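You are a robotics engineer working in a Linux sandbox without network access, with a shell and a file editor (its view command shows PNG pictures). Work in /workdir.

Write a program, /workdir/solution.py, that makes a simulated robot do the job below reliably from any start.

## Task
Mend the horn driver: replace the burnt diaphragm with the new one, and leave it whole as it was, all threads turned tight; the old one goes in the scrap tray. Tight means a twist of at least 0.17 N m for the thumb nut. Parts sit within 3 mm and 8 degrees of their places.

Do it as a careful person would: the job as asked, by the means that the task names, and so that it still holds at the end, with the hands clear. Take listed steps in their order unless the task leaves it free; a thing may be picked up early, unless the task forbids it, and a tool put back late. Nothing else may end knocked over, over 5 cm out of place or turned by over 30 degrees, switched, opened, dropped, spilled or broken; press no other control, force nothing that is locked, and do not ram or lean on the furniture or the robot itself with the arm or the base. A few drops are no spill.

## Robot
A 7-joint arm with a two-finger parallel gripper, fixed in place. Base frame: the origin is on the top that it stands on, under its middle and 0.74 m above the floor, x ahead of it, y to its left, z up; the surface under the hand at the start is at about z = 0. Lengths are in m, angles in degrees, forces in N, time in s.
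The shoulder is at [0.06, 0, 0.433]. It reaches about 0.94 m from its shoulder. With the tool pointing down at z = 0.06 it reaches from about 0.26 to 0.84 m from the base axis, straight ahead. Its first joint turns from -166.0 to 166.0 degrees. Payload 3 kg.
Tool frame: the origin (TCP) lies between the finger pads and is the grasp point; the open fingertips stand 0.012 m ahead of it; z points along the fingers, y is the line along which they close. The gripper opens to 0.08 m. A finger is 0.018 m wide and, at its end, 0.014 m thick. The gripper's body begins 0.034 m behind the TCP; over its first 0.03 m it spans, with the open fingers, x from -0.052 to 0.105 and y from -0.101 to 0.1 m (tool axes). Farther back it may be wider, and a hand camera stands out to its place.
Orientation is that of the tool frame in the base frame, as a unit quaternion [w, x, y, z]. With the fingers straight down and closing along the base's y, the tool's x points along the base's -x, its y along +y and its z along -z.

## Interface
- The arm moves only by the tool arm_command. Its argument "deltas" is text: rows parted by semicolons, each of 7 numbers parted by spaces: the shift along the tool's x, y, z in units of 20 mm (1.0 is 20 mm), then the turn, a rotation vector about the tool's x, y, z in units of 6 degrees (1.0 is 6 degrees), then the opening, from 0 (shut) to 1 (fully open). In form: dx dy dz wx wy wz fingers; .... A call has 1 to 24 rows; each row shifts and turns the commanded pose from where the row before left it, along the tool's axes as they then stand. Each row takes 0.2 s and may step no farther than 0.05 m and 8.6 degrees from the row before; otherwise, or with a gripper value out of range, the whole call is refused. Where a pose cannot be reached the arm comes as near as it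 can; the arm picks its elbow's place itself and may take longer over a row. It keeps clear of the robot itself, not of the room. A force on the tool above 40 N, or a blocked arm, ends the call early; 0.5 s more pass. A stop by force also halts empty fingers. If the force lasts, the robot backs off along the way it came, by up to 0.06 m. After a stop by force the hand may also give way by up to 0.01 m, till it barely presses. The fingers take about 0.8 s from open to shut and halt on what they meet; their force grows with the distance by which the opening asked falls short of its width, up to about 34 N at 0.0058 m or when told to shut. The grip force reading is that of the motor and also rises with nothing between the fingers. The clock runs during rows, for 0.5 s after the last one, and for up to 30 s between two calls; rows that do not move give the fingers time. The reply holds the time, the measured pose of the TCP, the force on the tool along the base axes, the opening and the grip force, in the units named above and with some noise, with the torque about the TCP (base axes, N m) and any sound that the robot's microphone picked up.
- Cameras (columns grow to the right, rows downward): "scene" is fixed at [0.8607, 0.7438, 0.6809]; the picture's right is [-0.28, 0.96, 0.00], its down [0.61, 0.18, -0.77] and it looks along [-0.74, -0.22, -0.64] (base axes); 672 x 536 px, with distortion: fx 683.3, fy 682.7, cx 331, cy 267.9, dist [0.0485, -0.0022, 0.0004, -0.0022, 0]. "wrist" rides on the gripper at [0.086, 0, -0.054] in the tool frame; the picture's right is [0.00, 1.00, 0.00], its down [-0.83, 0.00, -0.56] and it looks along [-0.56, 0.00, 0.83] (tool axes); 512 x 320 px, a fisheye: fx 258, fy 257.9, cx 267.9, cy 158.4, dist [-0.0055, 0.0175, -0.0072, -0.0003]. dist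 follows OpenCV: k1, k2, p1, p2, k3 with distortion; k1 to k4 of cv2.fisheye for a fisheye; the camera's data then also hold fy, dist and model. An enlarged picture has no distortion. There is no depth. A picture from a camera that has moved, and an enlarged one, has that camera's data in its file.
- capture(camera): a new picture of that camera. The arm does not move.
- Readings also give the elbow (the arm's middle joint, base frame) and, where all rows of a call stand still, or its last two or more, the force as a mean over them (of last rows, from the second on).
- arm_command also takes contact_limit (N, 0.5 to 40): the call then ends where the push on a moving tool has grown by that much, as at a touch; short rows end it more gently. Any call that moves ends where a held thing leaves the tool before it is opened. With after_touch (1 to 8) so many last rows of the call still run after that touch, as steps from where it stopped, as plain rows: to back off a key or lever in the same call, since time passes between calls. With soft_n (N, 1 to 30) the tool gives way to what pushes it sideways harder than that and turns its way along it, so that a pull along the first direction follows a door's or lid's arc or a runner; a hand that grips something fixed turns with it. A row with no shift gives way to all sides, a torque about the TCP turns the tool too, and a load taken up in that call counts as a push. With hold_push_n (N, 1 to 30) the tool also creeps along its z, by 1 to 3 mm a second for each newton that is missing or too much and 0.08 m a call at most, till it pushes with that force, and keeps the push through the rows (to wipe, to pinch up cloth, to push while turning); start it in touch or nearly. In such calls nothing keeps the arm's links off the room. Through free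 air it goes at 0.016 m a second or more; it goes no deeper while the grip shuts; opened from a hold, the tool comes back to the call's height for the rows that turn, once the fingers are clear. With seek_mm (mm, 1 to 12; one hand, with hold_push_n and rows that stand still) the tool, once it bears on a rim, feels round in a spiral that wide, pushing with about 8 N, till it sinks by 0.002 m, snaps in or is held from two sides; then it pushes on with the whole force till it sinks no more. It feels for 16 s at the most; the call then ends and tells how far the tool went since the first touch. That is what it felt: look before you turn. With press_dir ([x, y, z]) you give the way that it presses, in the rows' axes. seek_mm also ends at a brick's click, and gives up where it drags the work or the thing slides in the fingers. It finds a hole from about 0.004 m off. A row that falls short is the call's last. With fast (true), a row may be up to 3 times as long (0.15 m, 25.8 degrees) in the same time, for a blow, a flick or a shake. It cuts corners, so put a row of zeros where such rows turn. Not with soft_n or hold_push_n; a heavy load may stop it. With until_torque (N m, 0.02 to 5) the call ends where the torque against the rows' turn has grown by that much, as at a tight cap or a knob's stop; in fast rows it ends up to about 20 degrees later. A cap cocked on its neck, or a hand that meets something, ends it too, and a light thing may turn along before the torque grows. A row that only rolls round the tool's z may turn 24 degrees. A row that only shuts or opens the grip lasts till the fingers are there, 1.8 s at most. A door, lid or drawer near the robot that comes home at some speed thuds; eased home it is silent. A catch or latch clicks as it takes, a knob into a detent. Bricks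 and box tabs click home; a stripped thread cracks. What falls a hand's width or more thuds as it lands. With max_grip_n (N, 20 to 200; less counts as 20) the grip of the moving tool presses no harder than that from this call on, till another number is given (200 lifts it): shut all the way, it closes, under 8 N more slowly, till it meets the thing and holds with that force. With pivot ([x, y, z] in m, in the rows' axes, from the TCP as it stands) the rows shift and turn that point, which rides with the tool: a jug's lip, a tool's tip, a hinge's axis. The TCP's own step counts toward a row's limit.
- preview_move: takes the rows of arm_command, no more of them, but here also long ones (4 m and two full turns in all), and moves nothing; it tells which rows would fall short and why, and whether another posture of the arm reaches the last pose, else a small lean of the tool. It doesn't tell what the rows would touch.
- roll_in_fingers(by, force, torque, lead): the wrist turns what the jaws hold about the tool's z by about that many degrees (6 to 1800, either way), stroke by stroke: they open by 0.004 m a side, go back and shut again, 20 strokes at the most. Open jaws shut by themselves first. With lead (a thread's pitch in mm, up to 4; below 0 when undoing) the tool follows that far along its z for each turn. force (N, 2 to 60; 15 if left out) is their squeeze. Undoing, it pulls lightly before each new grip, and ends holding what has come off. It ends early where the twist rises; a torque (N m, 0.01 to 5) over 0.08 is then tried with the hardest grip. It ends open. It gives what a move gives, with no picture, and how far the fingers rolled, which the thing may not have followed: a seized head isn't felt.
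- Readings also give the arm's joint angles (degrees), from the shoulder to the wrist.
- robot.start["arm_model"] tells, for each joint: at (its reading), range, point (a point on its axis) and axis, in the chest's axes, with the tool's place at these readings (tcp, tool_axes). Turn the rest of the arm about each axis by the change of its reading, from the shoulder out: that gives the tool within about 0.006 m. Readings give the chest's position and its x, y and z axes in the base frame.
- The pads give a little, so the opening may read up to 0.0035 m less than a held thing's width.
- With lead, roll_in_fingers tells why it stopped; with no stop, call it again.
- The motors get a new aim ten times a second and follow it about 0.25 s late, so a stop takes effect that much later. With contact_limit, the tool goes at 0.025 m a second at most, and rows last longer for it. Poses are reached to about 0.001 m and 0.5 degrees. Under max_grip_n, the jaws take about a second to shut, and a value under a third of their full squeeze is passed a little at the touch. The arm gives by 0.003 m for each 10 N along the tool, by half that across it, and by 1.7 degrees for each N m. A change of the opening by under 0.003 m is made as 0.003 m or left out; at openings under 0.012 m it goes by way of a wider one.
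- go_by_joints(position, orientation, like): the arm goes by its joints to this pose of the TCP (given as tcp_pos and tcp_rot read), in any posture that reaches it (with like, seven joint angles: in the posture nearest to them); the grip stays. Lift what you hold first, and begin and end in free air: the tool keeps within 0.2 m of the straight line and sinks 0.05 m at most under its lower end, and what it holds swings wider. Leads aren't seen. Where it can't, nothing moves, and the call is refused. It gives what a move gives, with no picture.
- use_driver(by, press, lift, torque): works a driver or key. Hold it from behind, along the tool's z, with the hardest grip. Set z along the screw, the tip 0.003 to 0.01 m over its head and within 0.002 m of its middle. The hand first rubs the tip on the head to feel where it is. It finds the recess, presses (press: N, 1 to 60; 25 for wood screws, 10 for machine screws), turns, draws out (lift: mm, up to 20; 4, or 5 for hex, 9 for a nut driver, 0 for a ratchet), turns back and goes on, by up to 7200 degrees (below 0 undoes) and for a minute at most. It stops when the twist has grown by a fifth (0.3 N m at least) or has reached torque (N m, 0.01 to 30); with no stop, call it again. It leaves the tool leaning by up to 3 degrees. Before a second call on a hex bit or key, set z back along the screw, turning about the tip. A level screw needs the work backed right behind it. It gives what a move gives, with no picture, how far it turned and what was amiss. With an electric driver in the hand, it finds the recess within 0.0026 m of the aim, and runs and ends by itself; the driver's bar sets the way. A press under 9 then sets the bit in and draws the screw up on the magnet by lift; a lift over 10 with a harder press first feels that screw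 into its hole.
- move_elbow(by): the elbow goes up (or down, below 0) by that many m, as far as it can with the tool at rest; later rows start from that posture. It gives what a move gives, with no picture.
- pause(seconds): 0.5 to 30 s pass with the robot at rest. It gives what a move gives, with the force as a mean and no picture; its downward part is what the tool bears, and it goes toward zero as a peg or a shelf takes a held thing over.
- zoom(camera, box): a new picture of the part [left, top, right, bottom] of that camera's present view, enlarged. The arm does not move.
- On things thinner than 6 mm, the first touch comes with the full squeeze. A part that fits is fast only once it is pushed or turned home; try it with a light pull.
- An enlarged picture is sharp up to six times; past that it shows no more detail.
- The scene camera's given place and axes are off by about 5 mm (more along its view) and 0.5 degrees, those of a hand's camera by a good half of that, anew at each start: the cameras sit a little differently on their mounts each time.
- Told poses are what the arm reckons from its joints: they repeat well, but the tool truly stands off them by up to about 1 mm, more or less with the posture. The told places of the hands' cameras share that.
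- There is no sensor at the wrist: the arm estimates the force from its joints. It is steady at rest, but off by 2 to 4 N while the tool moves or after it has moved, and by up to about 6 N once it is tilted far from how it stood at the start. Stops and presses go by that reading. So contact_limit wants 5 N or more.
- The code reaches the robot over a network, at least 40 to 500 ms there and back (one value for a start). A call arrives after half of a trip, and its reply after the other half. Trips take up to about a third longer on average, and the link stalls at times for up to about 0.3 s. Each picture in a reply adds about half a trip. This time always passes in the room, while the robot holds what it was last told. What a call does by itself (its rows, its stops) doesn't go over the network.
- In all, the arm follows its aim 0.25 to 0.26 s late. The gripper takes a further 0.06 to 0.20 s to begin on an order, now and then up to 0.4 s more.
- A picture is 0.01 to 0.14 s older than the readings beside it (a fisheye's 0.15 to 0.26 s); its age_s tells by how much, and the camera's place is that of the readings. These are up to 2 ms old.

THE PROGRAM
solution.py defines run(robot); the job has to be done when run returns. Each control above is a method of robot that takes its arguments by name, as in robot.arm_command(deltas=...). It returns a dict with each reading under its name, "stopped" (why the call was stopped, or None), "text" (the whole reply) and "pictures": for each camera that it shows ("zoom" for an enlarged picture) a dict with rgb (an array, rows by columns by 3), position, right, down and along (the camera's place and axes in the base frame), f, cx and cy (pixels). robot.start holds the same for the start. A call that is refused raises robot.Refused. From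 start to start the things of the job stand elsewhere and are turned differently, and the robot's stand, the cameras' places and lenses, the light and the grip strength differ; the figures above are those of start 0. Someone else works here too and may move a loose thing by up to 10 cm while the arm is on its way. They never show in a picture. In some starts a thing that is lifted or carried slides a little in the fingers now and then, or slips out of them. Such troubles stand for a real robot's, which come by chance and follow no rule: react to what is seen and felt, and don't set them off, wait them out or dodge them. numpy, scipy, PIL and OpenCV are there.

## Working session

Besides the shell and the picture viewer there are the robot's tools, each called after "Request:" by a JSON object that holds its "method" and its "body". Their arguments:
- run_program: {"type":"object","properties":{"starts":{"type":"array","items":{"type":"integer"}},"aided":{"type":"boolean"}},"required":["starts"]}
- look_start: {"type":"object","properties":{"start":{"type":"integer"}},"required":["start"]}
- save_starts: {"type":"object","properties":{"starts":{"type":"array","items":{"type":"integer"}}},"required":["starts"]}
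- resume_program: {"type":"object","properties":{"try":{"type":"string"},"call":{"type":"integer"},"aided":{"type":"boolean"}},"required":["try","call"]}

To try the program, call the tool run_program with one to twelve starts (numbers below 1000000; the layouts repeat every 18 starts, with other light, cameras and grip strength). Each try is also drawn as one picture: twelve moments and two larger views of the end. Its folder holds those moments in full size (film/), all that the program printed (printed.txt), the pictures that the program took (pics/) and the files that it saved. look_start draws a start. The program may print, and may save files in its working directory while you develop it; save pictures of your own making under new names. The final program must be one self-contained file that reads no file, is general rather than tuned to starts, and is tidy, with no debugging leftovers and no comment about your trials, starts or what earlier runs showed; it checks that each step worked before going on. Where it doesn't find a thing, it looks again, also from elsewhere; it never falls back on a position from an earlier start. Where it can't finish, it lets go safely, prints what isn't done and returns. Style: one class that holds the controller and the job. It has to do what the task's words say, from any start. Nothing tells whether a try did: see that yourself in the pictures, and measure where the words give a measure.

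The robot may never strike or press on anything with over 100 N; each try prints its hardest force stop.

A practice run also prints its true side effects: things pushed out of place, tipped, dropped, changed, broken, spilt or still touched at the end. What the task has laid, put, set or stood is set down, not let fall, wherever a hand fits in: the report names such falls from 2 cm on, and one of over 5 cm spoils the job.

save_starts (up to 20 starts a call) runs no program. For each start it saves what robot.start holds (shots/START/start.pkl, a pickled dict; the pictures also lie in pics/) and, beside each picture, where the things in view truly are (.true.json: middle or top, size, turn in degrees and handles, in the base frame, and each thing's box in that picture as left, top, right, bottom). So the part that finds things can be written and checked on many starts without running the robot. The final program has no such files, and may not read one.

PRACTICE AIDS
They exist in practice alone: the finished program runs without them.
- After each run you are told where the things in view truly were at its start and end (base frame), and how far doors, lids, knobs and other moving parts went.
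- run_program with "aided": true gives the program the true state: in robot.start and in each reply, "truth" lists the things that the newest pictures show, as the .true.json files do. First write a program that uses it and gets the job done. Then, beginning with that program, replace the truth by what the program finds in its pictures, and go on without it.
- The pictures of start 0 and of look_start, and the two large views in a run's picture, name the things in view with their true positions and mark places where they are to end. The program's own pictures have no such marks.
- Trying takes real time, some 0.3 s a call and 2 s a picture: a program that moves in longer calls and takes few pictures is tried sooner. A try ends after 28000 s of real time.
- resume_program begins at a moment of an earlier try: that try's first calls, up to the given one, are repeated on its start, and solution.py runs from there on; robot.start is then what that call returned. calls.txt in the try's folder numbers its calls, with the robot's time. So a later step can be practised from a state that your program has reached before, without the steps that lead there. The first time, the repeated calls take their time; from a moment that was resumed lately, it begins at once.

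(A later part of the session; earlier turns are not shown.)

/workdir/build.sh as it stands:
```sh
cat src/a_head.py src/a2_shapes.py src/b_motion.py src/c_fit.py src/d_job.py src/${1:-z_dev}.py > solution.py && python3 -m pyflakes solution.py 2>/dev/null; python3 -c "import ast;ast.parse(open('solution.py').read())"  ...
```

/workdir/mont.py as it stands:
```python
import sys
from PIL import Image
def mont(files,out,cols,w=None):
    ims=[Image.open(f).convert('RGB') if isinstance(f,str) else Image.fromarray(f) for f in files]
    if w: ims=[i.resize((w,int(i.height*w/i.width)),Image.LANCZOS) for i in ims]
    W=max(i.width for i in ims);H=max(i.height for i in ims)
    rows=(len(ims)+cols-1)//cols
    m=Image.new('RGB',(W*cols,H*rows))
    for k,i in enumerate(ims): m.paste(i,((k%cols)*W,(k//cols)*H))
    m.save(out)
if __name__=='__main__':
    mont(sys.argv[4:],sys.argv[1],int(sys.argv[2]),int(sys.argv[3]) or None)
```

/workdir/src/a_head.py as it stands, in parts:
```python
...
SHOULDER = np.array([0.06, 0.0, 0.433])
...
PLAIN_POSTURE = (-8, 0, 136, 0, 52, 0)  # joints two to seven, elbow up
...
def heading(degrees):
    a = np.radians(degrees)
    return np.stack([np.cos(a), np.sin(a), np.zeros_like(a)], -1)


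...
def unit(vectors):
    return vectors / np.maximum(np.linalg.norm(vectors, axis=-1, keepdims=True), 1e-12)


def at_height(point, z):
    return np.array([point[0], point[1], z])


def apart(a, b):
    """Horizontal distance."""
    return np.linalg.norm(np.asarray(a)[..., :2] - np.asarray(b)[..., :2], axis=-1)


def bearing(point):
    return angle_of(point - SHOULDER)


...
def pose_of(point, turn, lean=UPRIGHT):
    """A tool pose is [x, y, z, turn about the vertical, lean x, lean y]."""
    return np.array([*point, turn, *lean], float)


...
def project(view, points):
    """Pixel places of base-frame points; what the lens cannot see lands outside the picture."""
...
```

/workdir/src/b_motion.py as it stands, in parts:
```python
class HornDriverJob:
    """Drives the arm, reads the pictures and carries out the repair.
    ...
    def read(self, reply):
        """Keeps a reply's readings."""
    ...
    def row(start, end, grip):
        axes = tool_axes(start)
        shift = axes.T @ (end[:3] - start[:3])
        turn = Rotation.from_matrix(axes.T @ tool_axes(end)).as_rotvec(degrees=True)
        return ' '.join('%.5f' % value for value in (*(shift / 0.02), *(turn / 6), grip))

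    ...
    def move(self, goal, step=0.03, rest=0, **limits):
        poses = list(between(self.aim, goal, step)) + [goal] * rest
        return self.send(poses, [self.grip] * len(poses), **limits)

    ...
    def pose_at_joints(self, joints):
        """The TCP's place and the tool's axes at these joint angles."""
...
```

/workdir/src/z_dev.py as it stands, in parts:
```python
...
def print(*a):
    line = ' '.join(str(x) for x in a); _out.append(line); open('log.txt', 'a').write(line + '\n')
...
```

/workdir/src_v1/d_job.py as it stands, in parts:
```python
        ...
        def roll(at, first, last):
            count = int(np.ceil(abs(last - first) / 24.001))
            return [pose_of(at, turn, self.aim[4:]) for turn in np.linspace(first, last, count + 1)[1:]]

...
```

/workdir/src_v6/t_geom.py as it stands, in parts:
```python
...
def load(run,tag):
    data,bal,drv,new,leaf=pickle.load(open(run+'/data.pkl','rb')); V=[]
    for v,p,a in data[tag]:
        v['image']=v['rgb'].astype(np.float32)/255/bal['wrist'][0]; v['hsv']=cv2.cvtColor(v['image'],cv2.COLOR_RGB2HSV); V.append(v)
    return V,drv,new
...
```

View /workdir/v/m.png

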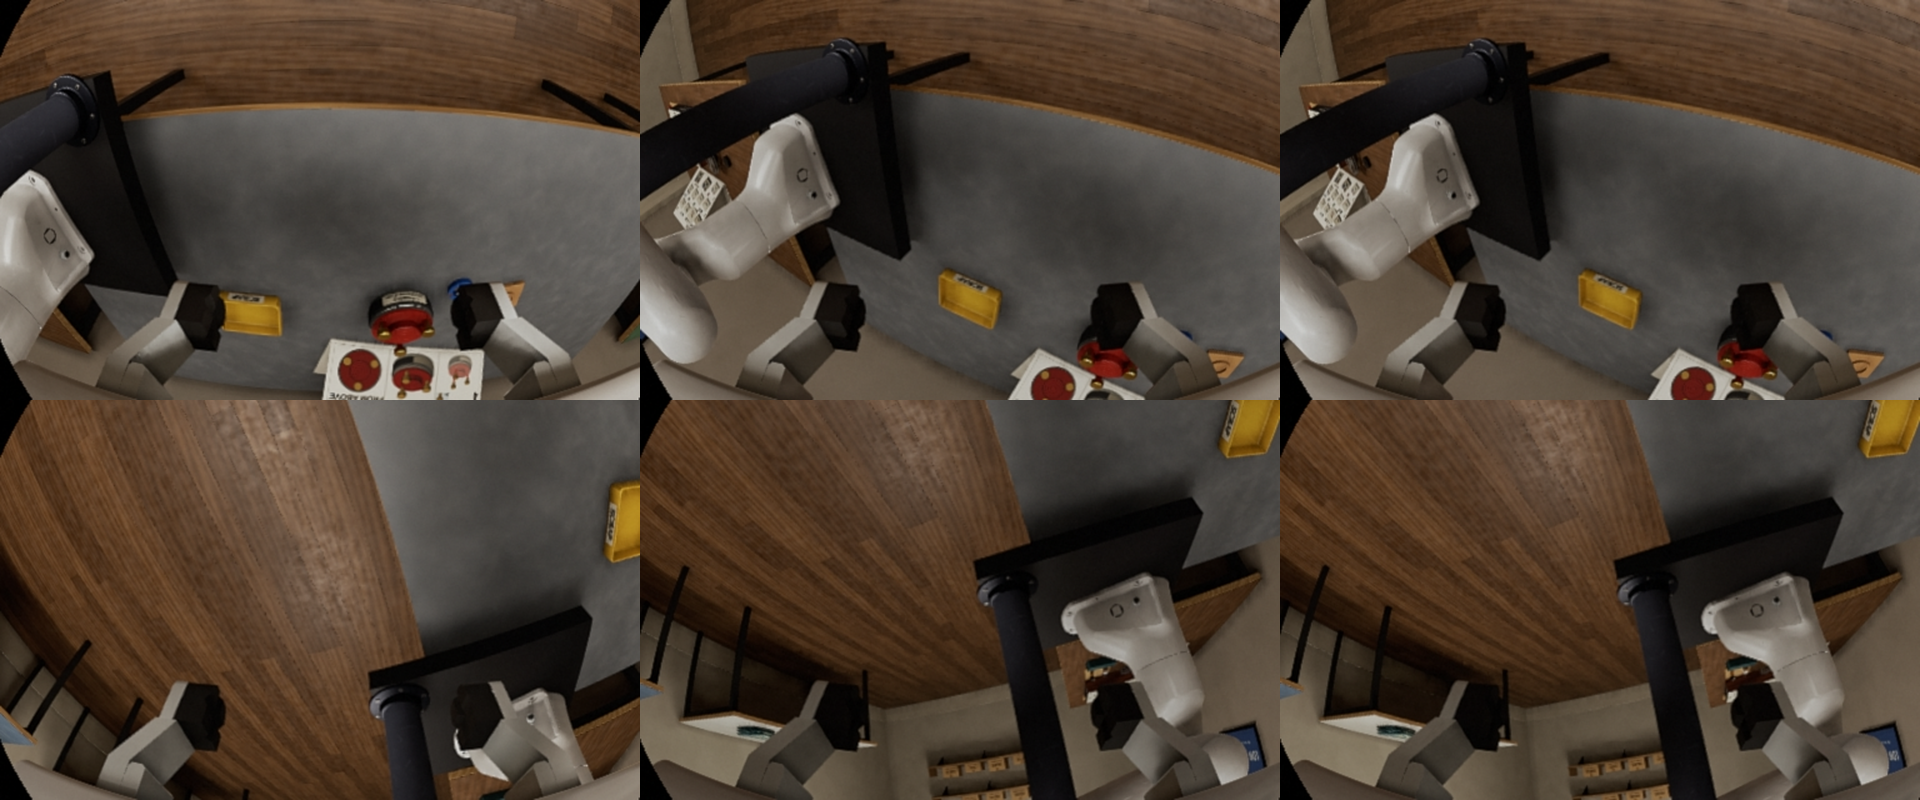

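```bash
cd /workdir && python3 - <<'E'
import json,numpy as np,cv2
exec(open('src/a_head.py').read())
ims=[]
for n in ('000','002','004','014'):
    d=json.load(open(f'runs/049_start109/pics/{n}_wrist.json')); im=cv2.resize(cv2.imread(f'runs/049_start109/pics/{n}_wrist.png'),None,fx=1.6,fy=1.6)
    im=np.clip(im*1.8,0,255).astype(np.uint8)
    v=dict(d,eye=np.array(d['position']),axes=np.array([d['right'],d['down'],d['along']]))
    for z in np.arange(0.1,0.8,0.05):
        P=np.array([-0.16,0.184,z])+0.028*heading(np.arange(0,360,15))
        for p in project(v,P): cv2.circle(im,tuple((p*1.6).round().astype(int).tolist()),1,(0,255,0) if round(z*100)%10==0 else (0,0,255),-1)
    ims.append(im)
cv2.imwrite('v/m.png',np.vstack([np.hstack(ims[:2]),np.hstack(ims[2:])]))
E
```

```text
(no output)
```

View /workdir/v/m.png

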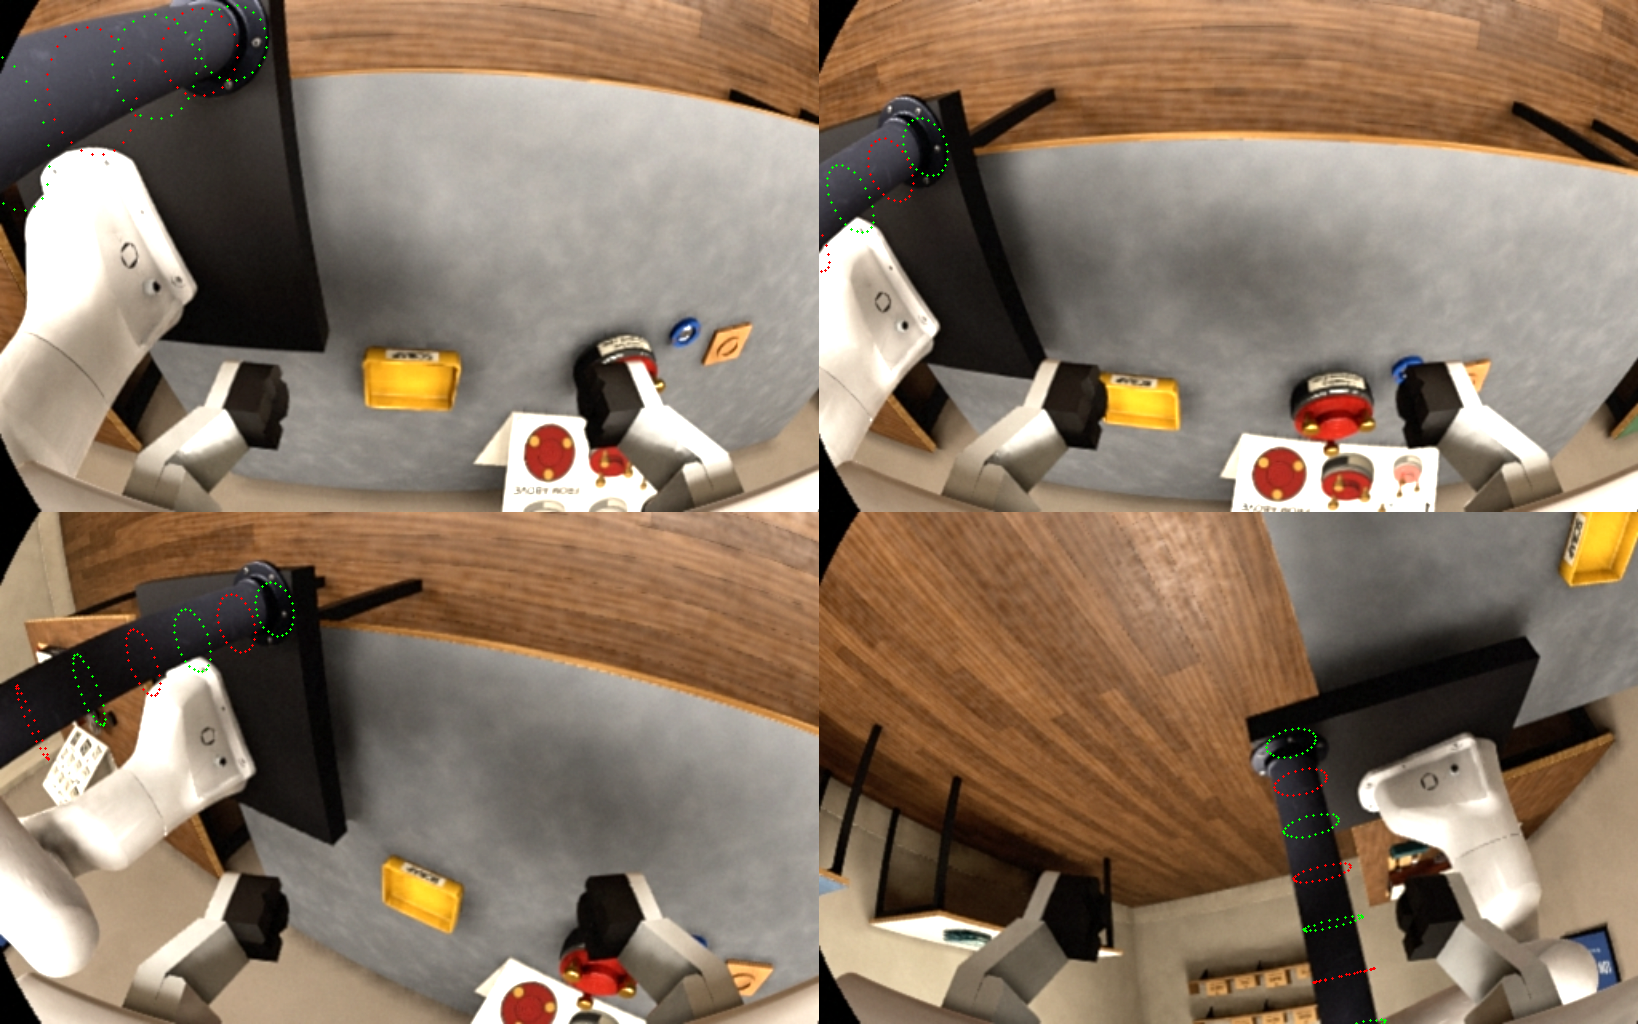

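```bash
cd /workdir && cat > src/z_probe.py <<'E'


np.set_printoptions(suppress=True, linewidth=200, precision=3)
def run(robot):
    j = HornDriverJob(robot)
    def pv(goals):
        way = [j.aim, *goals]
        try: r = robot.preview_move(deltas=';'.join(j.row(a, b, 1) for a, b in zip(way, way[1:])))
        except robot.Refused as e: return str(e)
        return str(r.get('would fall short'))[:100]
    way = bearing(j.aim[:3]); r0 = apart(j.aim, SHOULDER)
    goal = pose_of([0.28, 0.6, 0.33], 70)
    for z in (0.12, 0.22, 0.33, 0.45, 0.6, 0.75):
        for out in (0.28, r0, 0.45, 0.6):
            for lean in (0, 45, 90):
                for sw in (0, -12):
                    a = pose_of(at_height(SHOULDER + out * heading(way + sw), z), j.aim[3], lean * heading(way - 90)[:2])
                    b = pose_of(at_height(SHOULDER + out * heading(60), z), j.aim[3], lean * heading(-30)[:2])
                    print(z, '%.2f' % out, lean, sw, pv([a, b, goal]))
E
sh build.sh z_probe
```

```text
1498 solution.py
```

Request:
{"method": "run_program", "body": {"starts": [109], "aided": true}}

```text
start 109: the program ran to its end; ended at 17 s after 144 calls; force stops 0; side effects: none; picture: runs/050_start109/film.png
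truly, at the start (base frame, m): new diaphragm middle [0.228, 0.715, 0.007], turned -153.0 degrees; driver cover middle [0.281, 0.6, 0.063], turned -90.0 degrees; thumb nut middle [0.326, 0.6, 0.073], turned -90.0 degrees; thumb nut middle [0.257, 0.64, 0.073], turned -90.0 degrees; thumb nut middle [0.257, 0.56, 0.073], turned -90.0 degrees; scrap top [0.3, 0.3, 0.004], turned -94.0 degrees
truly, at the end (base frame, m): new diaphragm middle [0.228, 0.715, 0.007], turned -153.0 degrees; driver cover middle [0.281, 0.6, 0.063], turned -90.0 degrees; thumb nut middle [0.326, 0.6, 0.073], turned -90.0 degrees; thumb nut middle [0.257, 0.64, 0.073], turned -90.0 degrees; thumb nut middle [0.257, 0.56, 0.073], turned -90.0 degrees; scrap top [0.3, 0.3, 0.004], turned -94.0 degrees
dy; short by 0.401 m and 42.0 degrees; another 
0.75 0.28 45 -12 row 1, 2, 3 (row 1: the arm would meet the robot's body; short by 0.394 m and 41.0 degrees; another 
0.75 0.28 90 0 row 1, 2, 3 (row 1: the arm would meet the robot's body; short by 0.421 m and 89.0 degrees; another 
0.75 0.28 90 -12 row 1, 2, 3 (row 1: the arm would meet the robot's body; short by 0.411 m and 86.0 degrees; another 
0.75 0.36 0 0 row 1, 2, 3 (row 1: the arm would meet the robot's body; short by 0.121 m and 0.0 degrees; another p
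0.75 0.36 0 -12 row 1, 2, 3 (row 1: the arm would meet the robot's body; short by 0.186 m and 0.0 degrees; another p
0.75 0.36 45 0 row 1, 2, 3 (row 1: the arm would meet the robot's body; short by 0.38 m and 41.0 degrees; another p
0.75 0.36 45 -12 row 1, 2, 3 (row 1: the arm would meet the robot's body; short by 0.329 m and 35.0 degrees; another 
0.75 0.36 90 0 row 1, 2, 3 (row 1: the arm would meet the robot's body; short by 0.398 m and 86.0 degrees; another 
0.75 0.36 90 -12 row 1, 2, 3 (row 1: the arm would meet the robot's body; short by 0.396 m and 84.0 degrees; another 
0.75 0.45 0 0 row 1, 2, 3 (row 1: the arm would meet the robot's body; short by 0.129 m and 0.0 degrees; another p
0.75 0.45 0 -12 row 1, 2, 3 (row 1: the arm would meet the robot's body; short by 0.255 m and 0.0 degrees; another p
0.75 0.45 45 0 row 1, 2, 3 (row 1: the arm would meet the robot's body; short by 0.309 m and 32.0 degrees; another 
0.75 0.45 45 -12 row 1, 2, 3 (row 1: the arm would meet the robot's body; short by 0.18 m and 19.0 degrees; another p
0.75 0.45 90 0 row 1, 2, 3 (row 1: the arm would meet the robot's body; short by 0.399 m and 84.0 degrees; another 
0.75 0.45 90 -12 row 1, 2, 3 (row 1: the arm would meet the robot's body; short by 0.377 m and 78.0 degrees; another 
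0.75 0.60 0 0 row 1, 2, 3 (row 1: the arm would meet the robot's body; short by 0.156 m and 0.0 degrees; another p
0.75 0.60 0 -12 row 1, 2, 3 (row 1: the arm would meet the robot's body; short by 0.344 m and 0.0 degrees; another p
0.75 0.60 45 0 row 1, 2, 3 (row 1: the arm would meet the robot's body; short by 0.071 m and 6.0 degrees; another p
0.75 0.60 45 -12 row 1, 2, 3 (row 1: the arm would meet the robot's body; short by 0.307 m and 28.0 degrees; another 
0.75 0.60 90 0 row 1, 2, 3 (row 1: the arm would meet the robot's body; short by 0.338 m and 63.0 degrees; another 
0.75 0.60 90 -12 row 1, 2, 3 (row 1: the arm would meet the robot's body; short by 0.254 m and 46.0 degrees; another
```

```bash
cd /workdir && sed "s/the arm would meet the robot's body/BODY/" runs/050_start109/printed.txt | cut -c1-90
```

```text
0.12 0.28 0 0 row 1, 2, 3 (row 1: BODY; short by 0.18 m and 0.0 degrees; another po
0.12 0.28 0 -12 row 1, 2, 3 (row 1: BODY; short by 0.089 m and 0.0 degrees; another p
0.12 0.28 45 0 row 1, 2, 3 (row 1: BODY; short by 0.222 m and 44.0 degrees; another 
0.12 0.28 45 -12 row 1, 2, 3 (row 1: BODY; short by 0.214 m and 41.0 degrees; another 
0.12 0.28 90 0 row 1, 2, 3 (row 1: BODY; short by 0.223 m and 89.0 degrees; another 
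0.12 0.28 90 -12 row 1, 2, 3 (row 1: BODY; short by 0.234 m and 90.0 degrees; another 
0.12 0.36 0 0 row 2, 3 (row 2: BODY; short by 0.255 m and 0.0 degrees; another post
0.12 0.36 0 -12 row 1, 2, 3 (row 1: BODY; short by 0.034 m and 0.0 degrees; another p
0.12 0.36 45 0 row 1, 2, 3 (row 1: BODY; short by 0.207 m and 44.0 degrees; another 
0.12 0.36 45 -12 row 1, 2, 3 (row 1: BODY; short by 0.175 m and 35.0 degrees; another 
0.12 0.36 90 0 row 1, 2, 3 (row 1: BODY; short by 0.209 m and 89.0 degrees; another 
0.12 0.36 90 -12 row 1, 2, 3 (row 1: BODY; short by 0.211 m and 85.0 degrees; another 
0.12 0.45 0 0 row 2, 3 (row 2: BODY; short by 0.353 m and 0.0 degrees; another post
0.12 0.45 0 -12 row 1, 2, 3 (row 1: BODY; short by 0.095 m and 0.0 degrees; another p
0.12 0.45 45 0 row 1, 2, 3 (row 1: BODY; short by 0.17 m and 33.0 degrees; another p
0.12 0.45 45 -12 row 1, 2, 3 (row 1: BODY; short by 0.101 m and 19.0 degrees; another 
0.12 0.45 90 0 row 1, 2, 3 (row 1: BODY; short by 0.217 m and 84.0 degrees; another 
0.12 0.45 90 -12 row 1, 2, 3 (row 1: BODY; short by 0.209 m and 77.0 degrees; another 
0.12 0.60 0 0 row 2, 3 (row 2: BODY; short by 0.41 m and 0.0 degrees; another postu
0.12 0.60 0 -12 row 1, 2, 3 (row 1: BODY; short by 0.045 m and 0.0 degrees; another p
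0.12 0.60 45 0 row 2, 3 (row 2: BODY; short by 0.382 m and 29.0 degrees; another pos
0.12 0.60 45 -12 row 1, 2, 3 (row 1: BODY; short by 0.178 m and 23.0 degrees; another 
0.12 0.60 90 0 row 1, 2, 3 (row 1: joint 5 at its end (1 is at the shoulder); short by 0.1
0.12 0.60 90 -12 row 1, 2, 3 (row 1: BODY; short by 0.184 m and 49.0 degrees; another 
0.22 0.28 0 0 row 1, 2, 3 (row 1: BODY; short by 0.111 m and 0.0 degrees; another p
0.22 0.28 0 -12 row 1, 2, 3 (row 1: BODY; short by 0.056 m and 0.0 degrees; another p
0.22 0.28 45 0 row 1, 2, 3 (row 1: BODY; short by 0.134 m and 44.0 degrees; another 
0.22 0.28 45 -12 row 1, 2, 3 (row 1: BODY; short by 0.149 m and 44.0 degrees; another 
0.22 0.28 90 0 row 1, 2, 3 (row 1: BODY; short by 0.134 m and 89.0 degrees; another 
0.22 0.28 90 -12 row 1, 2, 3 (row 1: BODY; short by 0.15 m and 90.0 degrees; another p
0.22 0.36 0 0 row 2, 3 (row 2: BODY; short by 0.255 m and 0.0 degrees; another post
0.22 0.36 0 -12 row 1, 2, 3 (row 1: BODY; short by 0.021 m and 0.0 degrees; another p
0.22 0.36 45 0 row 1, 2, 3 (row 1: BODY; short by 0.11 m and 44.0 degrees; another p
0.22 0.36 45 -12 row 1, 2, 3 (row 1: BODY; short by 0.101 m and 34.0 degrees; another 
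0.22 0.36 90 0 row 1, 2, 3 (row 1: BODY; short by 0.111 m and 89.0 degrees; another 
0.22 0.36 90 -12 row 1, 2, 3 (row 1: BODY; short by 0.126 m and 84.0 degrees; another 
0.22 0.45 0 0 row 2, 3 (row 2: BODY; short by 0.342 m and 0.0 degrees; another post
0.22 0.45 0 -12 row 1, 2, 3 (row 1: BODY; short by 0.062 m and 0.0 degrees; another p
0.22 0.45 45 0 row 1, 2, 3 (row 1: BODY; short by 0.11 m and 34.0 degrees; another p
0.22 0.45 45 -12 row 1, 2, 3 (row 1: BODY; short by 0.074 m and 20.0 degrees; another 
0.22 0.45 90 0 row 1, 2, 3 (row 1: BODY; short by 0.137 m and 85.0 degrees; another 
0.22 0.45 90 -12 row 1, 2, 3 (row 1: BODY; short by 0.143 m and 77.0 degrees; another 
0.22 0.60 0 0 row 2, 3 (row 2: BODY; short by 0.384 m and 0.0 degrees; another post
0.22 0.60 0 -12 row 1, 2, 3 (row 1: BODY; short by 0.024 m and 0.0 degrees; another p
0.22 0.60 45 0 row 2, 3 (row 2: BODY; short by 0.432 m and 32.0 degrees; another pos
0.22 0.60 45 -12 row 1, 2, 3 (row 1: BODY; short by 0.155 m and 24.0 degrees; another 
0.22 0.60 90 0 row 1, 2, 3 (row 1: joint 5 at its end (1 is at the shoulder); short by 0.0
0.22 0.60 90 -12 row 1, 2, 3 (row 1: BODY; short by 0.164 m and 52.0 degrees; another 
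0.33 0.28 0 0 row 1, 2, 3 (row 1: BODY; short by 0.073 m and 0.0 degrees; another p
0.33 0.28 0 -12 row 1, 2, 3 (row 1: BODY; short by 0.034 m and 0.0 degrees; another p
0.33 0.28 45 0 row 1, 2, 3 (row 1: BODY; short by 0.075 m and 44.0 degrees; another 
0.33 0.28 45 -12 row 1, 2, 3 (row 1: BODY; short by 0.101 m and 44.0 degrees; another 
0.33 0.28 90 0 row 1, 2, 3 (row 1: BODY; short by 0.076 m and 89.0 degrees; another 
0.33 0.28 90 -12 row 1, 2, 3 (row 1: BODY; short by 0.1 m and 90.0 degrees; another po
0.33 0.36 0 0 row 2, 3 (row 2: BODY; short by 0.255 m and 0.0 degrees; another post
0.33 0.36 0 -12 row 1, 2, 3 (row 1: BODY; short by 0.012 m and 0.0 degrees; another p
0.33 0.36 45 0 row 1, 2, 3 (row 1: BODY; short by 0.002 m and 44.0 degrees; another 
0.33 0.36 45 -12 row 1, 2, 3 (row 1: BODY; short by 0.056 m and 34.0 degrees; another 
0.33 0.36 90 0 row 1, 2, 3 (row 1: BODY; short by 0.002 m and 89.0 degrees; another 
0.33 0.36 90 -12 row 1, 2, 3 (row 1: BODY; short by 0.07 m and 85.0 degrees; another p
0.33 0.45 0 0 row 2, 3 (row 2: BODY; short by 0.353 m and 0.0 degrees; another post
0.33 0.45 0 -12 row 1, 2, 3 (row 1: BODY; short by 0.052 m and 0.0 degrees; another p
0.33 0.45 45 0 row 1, 2, 3 (row 1: BODY; short by 0.07 m and 33.0 degrees; another p
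0.33 0.45 45 -12 row 1, 2, 3 (row 1: BODY; short by 0.052 m and 19.0 degrees; another 
0.33 0.45 90 0 row 1, 2, 3 (row 1: BODY; short by 0.088 m and 85.0 degrees; another 
0.33 0.45 90 -12 row 1, 2, 3 (row 1: BODY; short by 0.107 m and 77.0 degrees; another 
0.33 0.60 0 0 row 2, 3 (row 2: BODY; short by 0.398 m and 0.0 degrees; another post
0.33 0.60 0 -12 row 1, 2, 3 (row 1: BODY; short by 0.031 m and 0.0 degrees; another p
0.33 0.60 45 0 row 2, 3 (row 2: BODY; short by 0.46 m and 34.0 degrees; another post
0.33 0.60 45 -12 row 1, 2, 3 (row 1: BODY; short by 0.141 m and 24.0 degrees; another 
0.33 0.60 90 0 row 1, 2, 3 (row 1: joint 5 at its end (1 is at the shoulder); short by 0.0
0.33 0.60 90 -12 row 1, 2, 3 (row 1: BODY; short by 0.15 m and 51.0 degrees; another p
0.45 0.28 0 0 row 1, 2, 3 (row 1: BODY; short by 0.117 m and 0.0 degrees; another p
0.45 0.28 0 -12 row 1, 2, 3 (row 1: BODY; short by 0.047 m and 0.0 degrees; another p
0.45 0.28 45 0 row 1, 2, 3 (row 1: BODY; short by 0.139 m and 44.0 degrees; another 
0.45 0.28 45 -12 row 1, 2, 3 (row 1: BODY; short by 0.138 m and 39.0 degrees; another 
0.45 0.28 90 0 row 1, 2, 3 (row 1: BODY; short by 0.139 m and 89.0 degrees; another 
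0.45 0.28 90 -12 row 1, 2, 3 (row 1: BODY; short by 0.155 m and 90.0 degrees; another 
0.45 0.36 0 0 row 2, 3 (row 2: BODY; short by 0.266 m and 0.0 degrees; another post
0.45 0.36 0 -12 row 1, 2, 3 (row 1: BODY; short by 0.032 m and 0.0 degrees; another p
0.45 0.36 45 0 row 1, 2, 3 (row 1: BODY; short by 0.116 m and 44.0 degrees; another 
0.45 0.36 45 -12 row 1, 2, 3 (row 1: BODY; short by 0.105 m and 34.0 degrees; another 
0.45 0.36 90 0 row 1, 2, 3 (row 1: BODY; short by 0.117 m and 89.0 degrees; another 
0.45 0.36 90 -12 row 1, 2, 3 (row 1: BODY; short by 0.131 m and 84.0 degrees; another 
0.45 0.45 0 0 row 2, 3 (row 2: BODY; short by 0.364 m and 0.0 degrees; another post
0.45 0.45 0 -12 row 1, 2, 3 (row 1: BODY; short by 0.074 m and 0.0 degrees; another p
0.45 0.45 45 0 row 1, 2, 3 (row 1: BODY; short by 0.109 m and 32.0 degrees; another 
0.45 0.45 45 -12 row 1, 2, 3 (row 1: BODY; short by 0.074 m and 19.0 degrees; another 
0.45 0.45 90 0 row 1, 2, 3 (row 1: BODY; short by 0.142 m and 85.0 degrees; another 
0.45 0.45 90 -12 row 1, 2, 3 (row 1: BODY; short by 0.146 m and 77.0 degrees; another 
0.45 0.60 0 0 row 2, 3 (row 2: BODY; short by 0.446 m and 0.0 degrees; another post
0.45 0.60 0 -12 row 1, 2, 3 (row 1: BODY; short by 0.048 m and 0.0 degrees; another p
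0.45 0.60 45 0 row 2, 3 (row 2: BODY; short by 0.47 m and 35.0 degrees; another post
0.45 0.60 45 -12 row 1, 2, 3 (row 1: BODY; short by 0.156 m and 24.0 degrees; another 
0.45 0.60 90 0 row 1, 2, 3 (row 1: joint 5 at its end (1 is at the shoulder); short by 0.0
0.45 0.60 90 -12 row 1, 2, 3 (row 1: BODY; short by 0.156 m and 49.0 degrees; another 
0.6 0.28 0 0 row 1, 2, 3 (row 1: BODY; short by 0.219 m and 0.0 degrees; another p
0.6 0.28 0 -12 row 1, 2, 3 (row 1: BODY; short by 0.048 m and 0.0 degrees; another p
0.6 0.28 45 0 row 1, 2, 3 (row 1: BODY; short by 0.276 m and 44.0 degrees; another 
0.6 0.28 45 -12 row 1, 2, 3 (row 1: BODY; short by 0.263 m and 41.0 degrees; another 
0.6 0.28 90 0 row 1, 2, 3 (row 1: BODY; short by 0.277 m and 89.0 degrees; another 
0.6 0.28 90 -12 row 1, 2, 3 (row 1: BODY; short by 0.285 m and 90.0 degrees; another 
0.6 0.36 0 0 row 2, 3 (row 2: BODY; short by 0.278 m and 0.0 degrees; another post
0.6 0.36 0 -12 row 1, 2, 3 (row 1: BODY; short by 0.103 m and 0.0 degrees; another p
0.6 0.36 45 0 row 1, 2, 3 (row 1: BODY; short by 0.246 m and 41.0 degrees; another 
0.6 0.36 45 -12 row 1, 2, 3 (row 1: BODY; short by 0.207 m and 34.0 degrees; another 
0.6 0.36 90 0 row 1, 2, 3 (row 1: BODY; short by 0.266 m and 89.0 degrees; another 
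0.6 0.36 90 -12 row 1, 2, 3 (row 1: BODY; short by 0.26 m and 84.0 degrees; another p
0.6 0.45 0 0 row 2, 3 (row 2: BODY; short by 0.409 m and 0.0 degrees; another post
0.6 0.45 0 -12 row 1, 2, 3 (row 1: BODY; short by 0.159 m and 0.0 degrees; another p
0.6 0.45 45 0 row 1, 2, 3 (row 1: BODY; short by 0.212 m and 34.0 degrees; another 
0.6 0.45 45 -12 row 1, 2, 3 (row 1: BODY; short by 0.123 m and 19.0 degrees; another 
0.6 0.45 90 0 row 1, 2, 3 (row 1: BODY; short by 0.267 m and 85.0 degrees; another 
0.6 0.45 90 -12 row 1, 2, 3 (row 1: BODY; short by 0.251 m and 77.0 degrees; another 
0.6 0.60 0 0 row 1, 2, 3 (row 1: BODY; short by 0.033 m and 0.0 degrees; another p
0.6 0.60 0 -12 row 1, 2, 3 (row 1: BODY; short by 0.104 m and 0.0 degrees; another p
0.6 0.60 45 0 row 2, 3 (row 2: BODY; short by 0.506 m and 37.0 degrees; another pos
0.6 0.60 45 -12 row 1, 2, 3 (row 1: BODY; short by 0.223 m and 26.0 degrees; another 
0.6 0.60 90 0 row 1, 2, 3 (row 1: BODY; short by 0.25 m and 62.0 degrees; another p
0.6 0.60 90 -12 row 1, 2, 3 (row 1: BODY; short by 0.205 m and 49.0 degrees; another 
0.75 0.28 0 0 row 1, 2, 3 (row 1: BODY; short by 0.341 m and 0.0 degrees; another p
0.75 0.28 0 -12 row 1, 2, 3 (row 1: BODY; short by 0.13 m and 0.0 degrees; another po
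0.75 0.28 45 0 row 1, 2, 3 (row 1: BODY; short by 0.401 m and 42.0 degrees; another 
0.75 0.28 45 -12 row 1, 2, 3 (row 1: BODY; short by 0.394 m and 41.0 degrees; another 
0.75 0.28 90 0 row 1, 2, 3 (row 1: BODY; short by 0.421 m and 89.0 degrees; another 
0.75 0.28 90 -12 row 1, 2, 3 (row 1: BODY; short by 0.411 m and 86.0 degrees; another 
0.75 0.36 0 0 row 1, 2, 3 (row 1: BODY; short by 0.121 m and 0.0 degrees; another p
0.75 0.36 0 -12 row 1, 2, 3 (row 1: BODY; short by 0.186 m and 0.0 degrees; another p
0.75 0.36 45 0 row 1, 2, 3 (row 1: BODY; short by 0.38 m and 41.0 degrees; another p
0.75 0.36 45 -12 row 1, 2, 3 (row 1: BODY; short by 0.329 m and 35.0 degrees; another 
0.75 0.36 90 0 row 1, 2, 3 (row 1: BODY; short by 0.398 m and 86.0 degrees; another 
0.75 0.36 90 -12 row 1, 2, 3 (row 1: BODY; short by 0.396 m and 84.0 degrees; another 
0.75 0.45 0 0 row 1, 2, 3 (row 1: BODY; short by 0.129 m and 0.0 degrees; another p
0.75 0.45 0 -12 row 1, 2, 3 (row 1: BODY; short by 0.255 m and 0.0 degrees; another p
0.75 0.45 45 0 row 1, 2, 3 (row 1: BODY; short by 0.309 m and 32.0 degrees; another 
0.75 0.45 45 -12 row 1, 2, 3 (row 1: BODY; short by 0.18 m and 19.0 degrees; another p
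0.75 0.45 90 0 row 1, 2, 3 (row 1: BODY; short by 0.399 m and 84.0 degrees; another 
0.75 0.45 90 -12 row 1, 2, 3 (row 1: BODY; short by 0.377 m and 78.0 degrees; another 
0.75 0.60 0 0 row 1, 2, 3 (row 1: BODY; short by 0.156 m and 0.0 degrees; another p
0.75 0.60 0 -12 row 1, 2, 3 (row 1: BODY; short by 0.344 m and 0.0 degrees; another p
0.75 0.60 45 0 row 1, 2, 3 (row 1: BODY; short by 0.071 m and 6.0 degrees; another p
0.75 0.60 45 -12 row 1, 2, 3 (row 1: BODY; short by 0.307 m and 28.0 degrees; another 
0.75 0.60 90 0 row 1, 2, 3 (row 1: BODY; short by 0.338 m and 63.0 degrees; another 
0.75 0.60 90 -12 row 1, 2, 3 (row 1: BODY; short by 0.254 m and 46.0 degrees; another 
```

```bash
cd /workdir && python3 - <<'E'
import json,numpy as np,cv2,glob
exec(open('src/a_head.py').read())
res=[]
for f in glob.glob('shots/*/pics/000_scene.json')+glob.glob('runs/*/pics/*_scene.json')+glob.glob('runs/*/pics/*_wrist.json'):
    d=json.load(open(f))
    v=dict(d,eye=np.array(d['position']),axes=np.array([d['right'],d['down'],d['along']]))
    zs=np.arange(0.1,1.3,0.02); p=project(v,np.array([[-0.17,0.18,z] for z in zs]))
    W,H=(672,536) if 'scene' in f else (512,230)
    ok=(p[:,0]>0)&(p[:,0]<W)&(p[:,1]>0)&(p[:,1]<H)
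    if ok.any(): res.append((zs[ok].max(),f))
res.sort(reverse=True)
for r in res[:25]: print(r)
print([r for r in res if 'scene' in r[1]][:5])
E
```

```text
(np.float64(0.4800000000000001), 'runs/039_start44/pics/006_scene.json')
(np.float64(0.4800000000000001), 'runs/039_start44/pics/000_scene.json')
(np.float64(0.44000000000000006), 'shots/10/pics/000_scene.json')
(np.float64(0.44000000000000006), 'runs/042_start119/pics/005_scene.json')
(np.float64(0.44000000000000006), 'runs/042_start119/pics/000_scene.json')
(np.float64(0.44000000000000006), 'runs/039_start10/pics/006_scene.json')
(np.float64(0.44000000000000006), 'runs/039_start10/pics/000_scene.json')
(np.float64(0.44000000000000006), 'runs/029_start10/pics/006_scene.json')
(np.float64(0.44000000000000006), 'runs/029_start10/pics/000_scene.json')
(np.float64(0.44000000000000006), 'runs/026_start10/pics/006_scene.json')
(np.float64(0.44000000000000006), 'runs/026_start10/pics/000_scene.json')
(np.float64(0.44000000000000006), 'runs/020_start10/pics/003_scene.json')
(np.float64(0.44000000000000006), 'runs/020_start10/pics/000_scene.json')
(np.float64(0.44000000000000006), 'runs/008_start10/pics/000_scene.json')
(np.float64(0.42000000000000004), 'shots/7/pics/000_scene.json')
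(np.float64(0.42000000000000004), 'runs/042_start118/pics/005_scene.json')
(np.float64(0.42000000000000004), 'runs/042_start118/pics/000_scene.json')
(np.float64(0.42000000000000004), 'runs/028_start7/pics/007_scene.json')
(np.float64(0.42000000000000004), 'runs/028_start7/pics/000_scene.json')
(np.float64(0.42000000000000004), 'runs/025_start7/pics/007_scene.json')
(np.float64(0.42000000000000004), 'runs/025_start7/pics/000_scene.json')
(np.float64(0.42000000000000004), 'runs/024_start7/pics/007_scene.json')
(np.float64(0.42000000000000004), 'runs/024_start7/pics/000_scene.json')
(np.float64(0.42000000000000004), 'runs/021_start7/pics/246_scene.json')
(np.float64(0.42000000000000004), 'runs/021_start7/pics/007_scene.json')
[(np.float64(0.4800000000000001), 'runs/039_start44/pics/006_scene.json'), (np.float64(0.4800000000000001), 'runs/039_start44/pics/000_scene.json'), (np.float64(0.44000000000000006), 'shots/10/pics/000_scene.json'), (np.float64(0.44000000000000006), 'runs/042_start119/pics/005_scene.json'), (np.float64(0.44000000000000006), 'runs/042_start119/pics/000_scene.json')]
```

```bash
cd /workdir && cat > src/z_probe.py <<'E'


def run(robot):
    j = HornDriverJob(robot)
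    j.move(pose_of([0.25, 0.45, 0.5], j.aim[3]))
    for z, x in (([-1, 0, 0], [0, 1, 0]), ([-0.94, 0, 0.34], [0, 1, 0])):
        z, x = unit(np.array(z, float)), np.array(x, float)
        axes = np.column_stack([x, np.cross(z, x), z])
        o = np.roll(Rotation.from_matrix(axes).as_quat(), 1)
        try: print(robot.go_by_joints(position=[0.17, 0.47, 0.6], orientation=o.tolist())['joint angles'])
        except robot.Refused as e: print(e)
        robot.capture(camera='wrist')
E
sh build.sh z_probe
```

```text
1491 solution.py
```

Request:
{"method": "run_program", "body": {"starts": [1], "aided": true}}

```text
start 1: the program ran to its end; ended at 10 s after 5 calls; force stops 0; side effects: none; picture: runs/051_start1/film.png
truly, at the start (base frame, m): new diaphragm middle [0.228, 0.715, 0.007], turned -153.0 degrees; driver cover middle [0.28, 0.6, 0.063], turned -90.0 degrees; thumb nut middle [0.326, 0.6, 0.073], turned -90.0 degrees; thumb nut middle [0.257, 0.64, 0.073], turned -90.0 degrees; thumb nut middle [0.257, 0.56, 0.073], turned -90.0 degrees; scrap top [0.3, 0.3, 0.004], turned -94.0 degrees; scrap tray middle [0.3, 0.3, 0.014], turned -94.0 degrees; driver magnet middle [0.28, 0.6, 0.033], turned -90.0 degrees; driver leaflet middle [0.551, 0.644, 0.133], turned -105.0 degrees
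truly, at the end (base frame, m): new diaphragm middle [0.228, 0.715, 0.007], turned -153.0 degrees; driver cover middle [0.28, 0.6, 0.063], turned -90.0 degrees; thumb nut middle [0.326, 0.6, 0.073], turned -90.0 degrees; thumb nut middle [0.257, 0.64, 0.073], turned -90.0 degrees; thumb nut middle [0.257, 0.56, 0.073], turned -90.0 degrees; scrap top [0.3, 0.3, 0.004], turned -94.0 degrees
[-1.3, 12.9, 57.5, 108.5, 64.6, 116.1, -208.0]
it found no way there; nothing moved
```

```bash
cd /workdir && python3 mont.py v/m.png 2 900 $(ls runs/051_start1/pics/*wrist.png | tail -n +2); cat $(ls runs/051_start1/pics/*wrist.json | tail -n +2)
```

```text
{"position": [0.2253, 0.5563, 0.601], "right": [0.0016, -0.0014, -1.0], "down": [0.5611, -0.8277, 0.0021], "along": [-0.8277, -0.5611, -0.0005], "f": 258.0, "cx": 267.9, "cy": 158.4, "fy": 257.9, "dist": [-0.0055, 0.0175, -0.0072, -0.0003], "model": "fisheye", "age_s": 0.203}{"position": [0.2253, 0.5563, 0.6009], "right": [0.0016, -0.0019, -1.0], "down": [0.5611, -0.8277, 0.0024], "along": [-0.8277, -0.5611, -0.0003], "f": 258.0, "cx": 267.9, "cy": 158.4, "fy": 257.9, "dist": [-0.0055, 0.0175, -0.0072, -0.0003], "model": "fisheye", "age_s": 0.192}
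```

View /workdir/v/m.png

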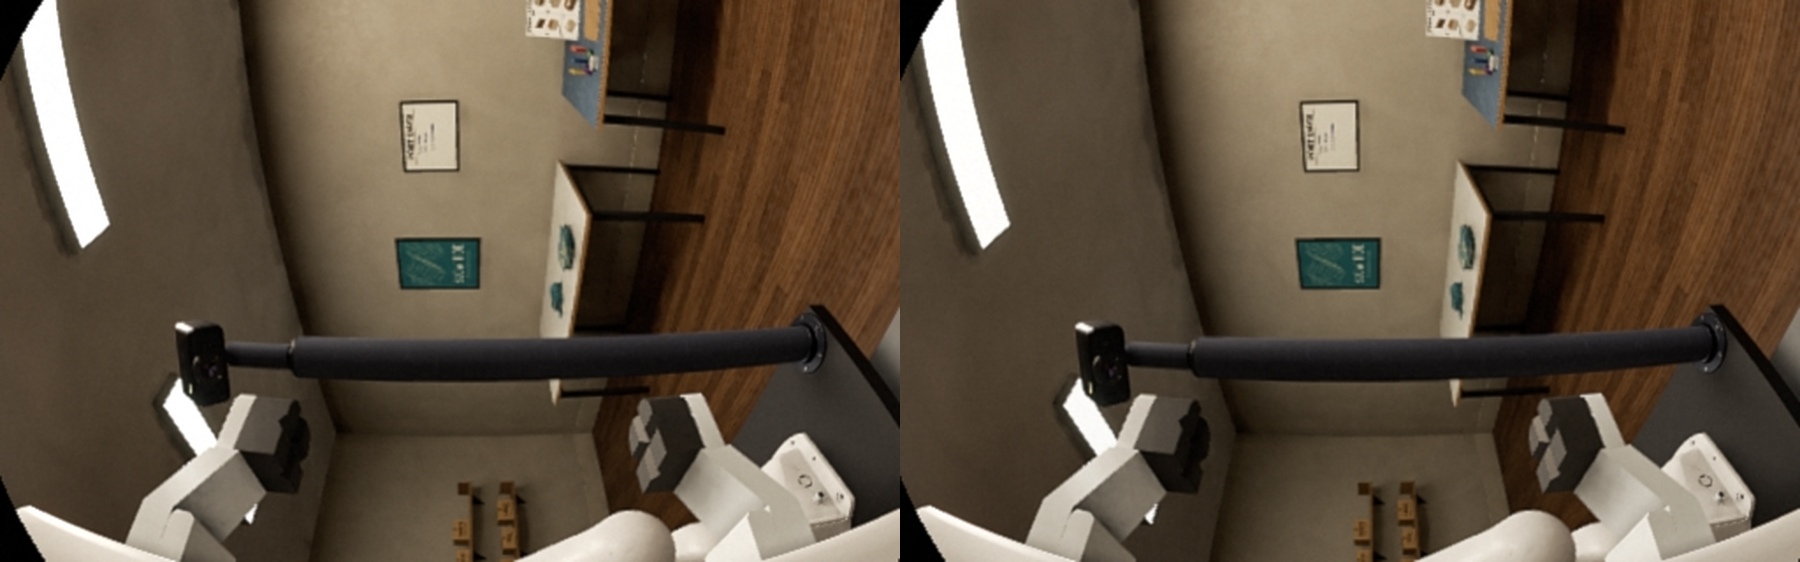

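```bash
cd /workdir && cat > src/z_probe.py <<'E'


def run(robot):
    j = HornDriverJob(robot)
    def st(tag): print(tag, j.reply['joint angles'], j.reply['tcp_pos'], j.reply['elbow'], [k for k in j.reply if 'reach' in k], j.reply.get('stopped'), j.reply['force'])
    def go(goal):
        start = np.array(j.reply['joint angles']); goal = np.array(goal, float)
        for joints in np.linspace(start, goal, int(np.abs(goal - start).max() / 40) + 2)[1:]:
            point, axes = j.pose_at_joints(joints)
            o = np.roll(Rotation.from_matrix(axes).as_quat(), 1)
            j.read(robot.go_by_joints(position=point.tolist(), orientation=o.tolist(), like=joints.tolist())); j.aim = j.pose.copy()
            st(str(joints.round()))
    way = bearing(j.aim[:3])
    j.move(pose_of(at_height(SHOULDER + 0.48 * heading(way), j.aim[2]), j.aim[3])); st('out')
    q = np.array(j.reply['joint angles'])
    for turn in (140, 160, 178):
        j.move(pose_of(at_height(SHOULDER + 0.48 * heading(turn), 0.4), turn - way)); st('swing')
    q = np.array(j.reply['joint angles'])
    try:
        go([q[0], -15, q[2], 35, 0, 20, 0])
        go([60, -15, 0, 35, 0, 20, 0])
        go([60, *PLAIN_POSTURE])
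    except robot.Refused as e: print(e)
E
sh build.sh z_probe
```

```text
1502 solution.py
```

Request:
{"method": "run_program", "body": {"starts": [109], "aided": true}}

```text
start 109: the program ran to its end; ended at 24 s after 12 calls; force stops 0; side effects: none; picture: runs/052_start109/film.png
truly, at the start (base frame, m): new diaphragm middle [0.228, 0.715, 0.007], turned -153.0 degrees; driver cover middle [0.281, 0.6, 0.063], turned -90.0 degrees; thumb nut middle [0.326, 0.6, 0.073], turned -90.0 degrees; thumb nut middle [0.257, 0.64, 0.073], turned -90.0 degrees; thumb nut middle [0.257, 0.56, 0.073], turned -90.0 degrees; scrap top [0.3, 0.3, 0.004], turned -94.0 degrees
truly, at the end (base frame, m): new diaphragm middle [0.228, 0.715, 0.007], turned -153.0 degrees; driver cover middle [0.281, 0.6, 0.063], turned -90.0 degrees; thumb nut middle [0.326, 0.6, 0.073], turned -90.0 degrees; thumb nut middle [0.257, 0.64, 0.073], turned -90.0 degrees; thumb nut middle [0.257, 0.56, 0.073], turned -90.0 degrees; scrap top [0.3, 0.3, 0.004], turned -94.0 degrees; scrap tray middle [0.3, 0.3, 0.014], turned -94.0 degrees; driver magnet middle [0.28, 0.6, 0.033], turned -90.0 degrees; driver leaflet middle [0.551, 0.644, 0.133], turned -105.0 degrees
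out [22.6, -61.7, 82.0, 133.2, 63.8, 76.5, 70.6] [-0.1375, 0.4378, 0.3312] [-0.223, -0.029, 0.593] [] None [1.6, -1.2, 1.0]
swing [49.1, -63.3, 73.3, 129.0, 58.9, 85.2, 71.8] [-0.3084, 0.3077, 0.3993] [-0.1779, -0.1539, 0.596] [] None [1.4, -0.5, 1.4]
swing [67.9, -66.5, 72.9, 128.6, 60.9, 87.8, 70.4] [-0.3915, 0.1634, 0.3992] [-0.118, -0.2299, 0.581] [] None [1.5, -0.1, 0.3]
swing [84.9, -69.4, 72.3, 128.7, 63.1, 90.0, 69.1] [-0.4198, 0.0163, 0.3986] [-0.0442, -0.279, 0.5681] [] None [1.7, 0.3, 0.6]
[ 85. -51.  72.  97.  42.  67.  46.] [85.4, -49.9, 72.9, 97.5, 40.5, 65.9, 46.8] [-0.5701, -0.0538, 0.6365] [-0.0369, -0.219, 0.6551] [] None [1.7, -0.1, 1.7]
[ 85. -33.  72.  66.  21.  43.  23.] [84.2, -33.5, 72.2, 65.6, 21.7, 44.0, 22.8] [-0.5549, -0.118, 0.9954] [-0.0339, -0.1448, 0.7099] [] None [1.7, 1.7, 1.3]
[ 85. -15.  72.  35.   0.  20.   0.] [81.5, -15.4, 74.1, 33.8, 2.7, 20.5, -1.0] [-0.2881, -0.0902, 1.3001] [-0.028, -0.05, 0.744] [] None [1.3, 1.0, 1.5]
[ 71. -15.  37.  34.   1.  20.  -0.] [74.6, -15.4, 35.1, 35.8, -1.2, 19.5, 0.5] [-0.1255, 0.1077, 1.346] [0.0091, -0.0049, 0.7561] [] None [0.0, 2.5, 1.4]
[ 60. -15.   0.  35.   0.  20.   0.] [60.5, -15.4, -0.1, 35.5, -0.3, 20.2, 0.0] [0.1179, 0.1007, 1.3635] [0.0579, -0.0041, 0.76] [] None [1.3, 2.7, 3.0]
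[ 60. -13.  -0.  69.  -0.  31.   0.] [57.4, -13.1, 2.1, 69.3, 1.4, 30.7, -0.8] [0.3001, 0.4199, 1.1409] [0.0621, 0.009, 0.7599] [] None [1.1, -1.0, 1.3]
[ 60. -10.  -0. 102.  -0.  41.   0.] [54.2, -10.5, 5.4, 102.5, 1.7, 41.6, -1.4] [0.369, 0.5389, 0.7493] [0.0669, 0.0231, 0.7591] [] None [0.9, -0.5, -1.0]
[ 60.  -8.   0. 136.   0.  52.   0.] [55.9, -8.2, 4.0, 136.2, 0.8, 51.9, -0.6] [0.2993, 0.4142, 0.3789] [0.0759, 0.0338, 0.758] [] None [1.6, -0.3, 0.8]
```

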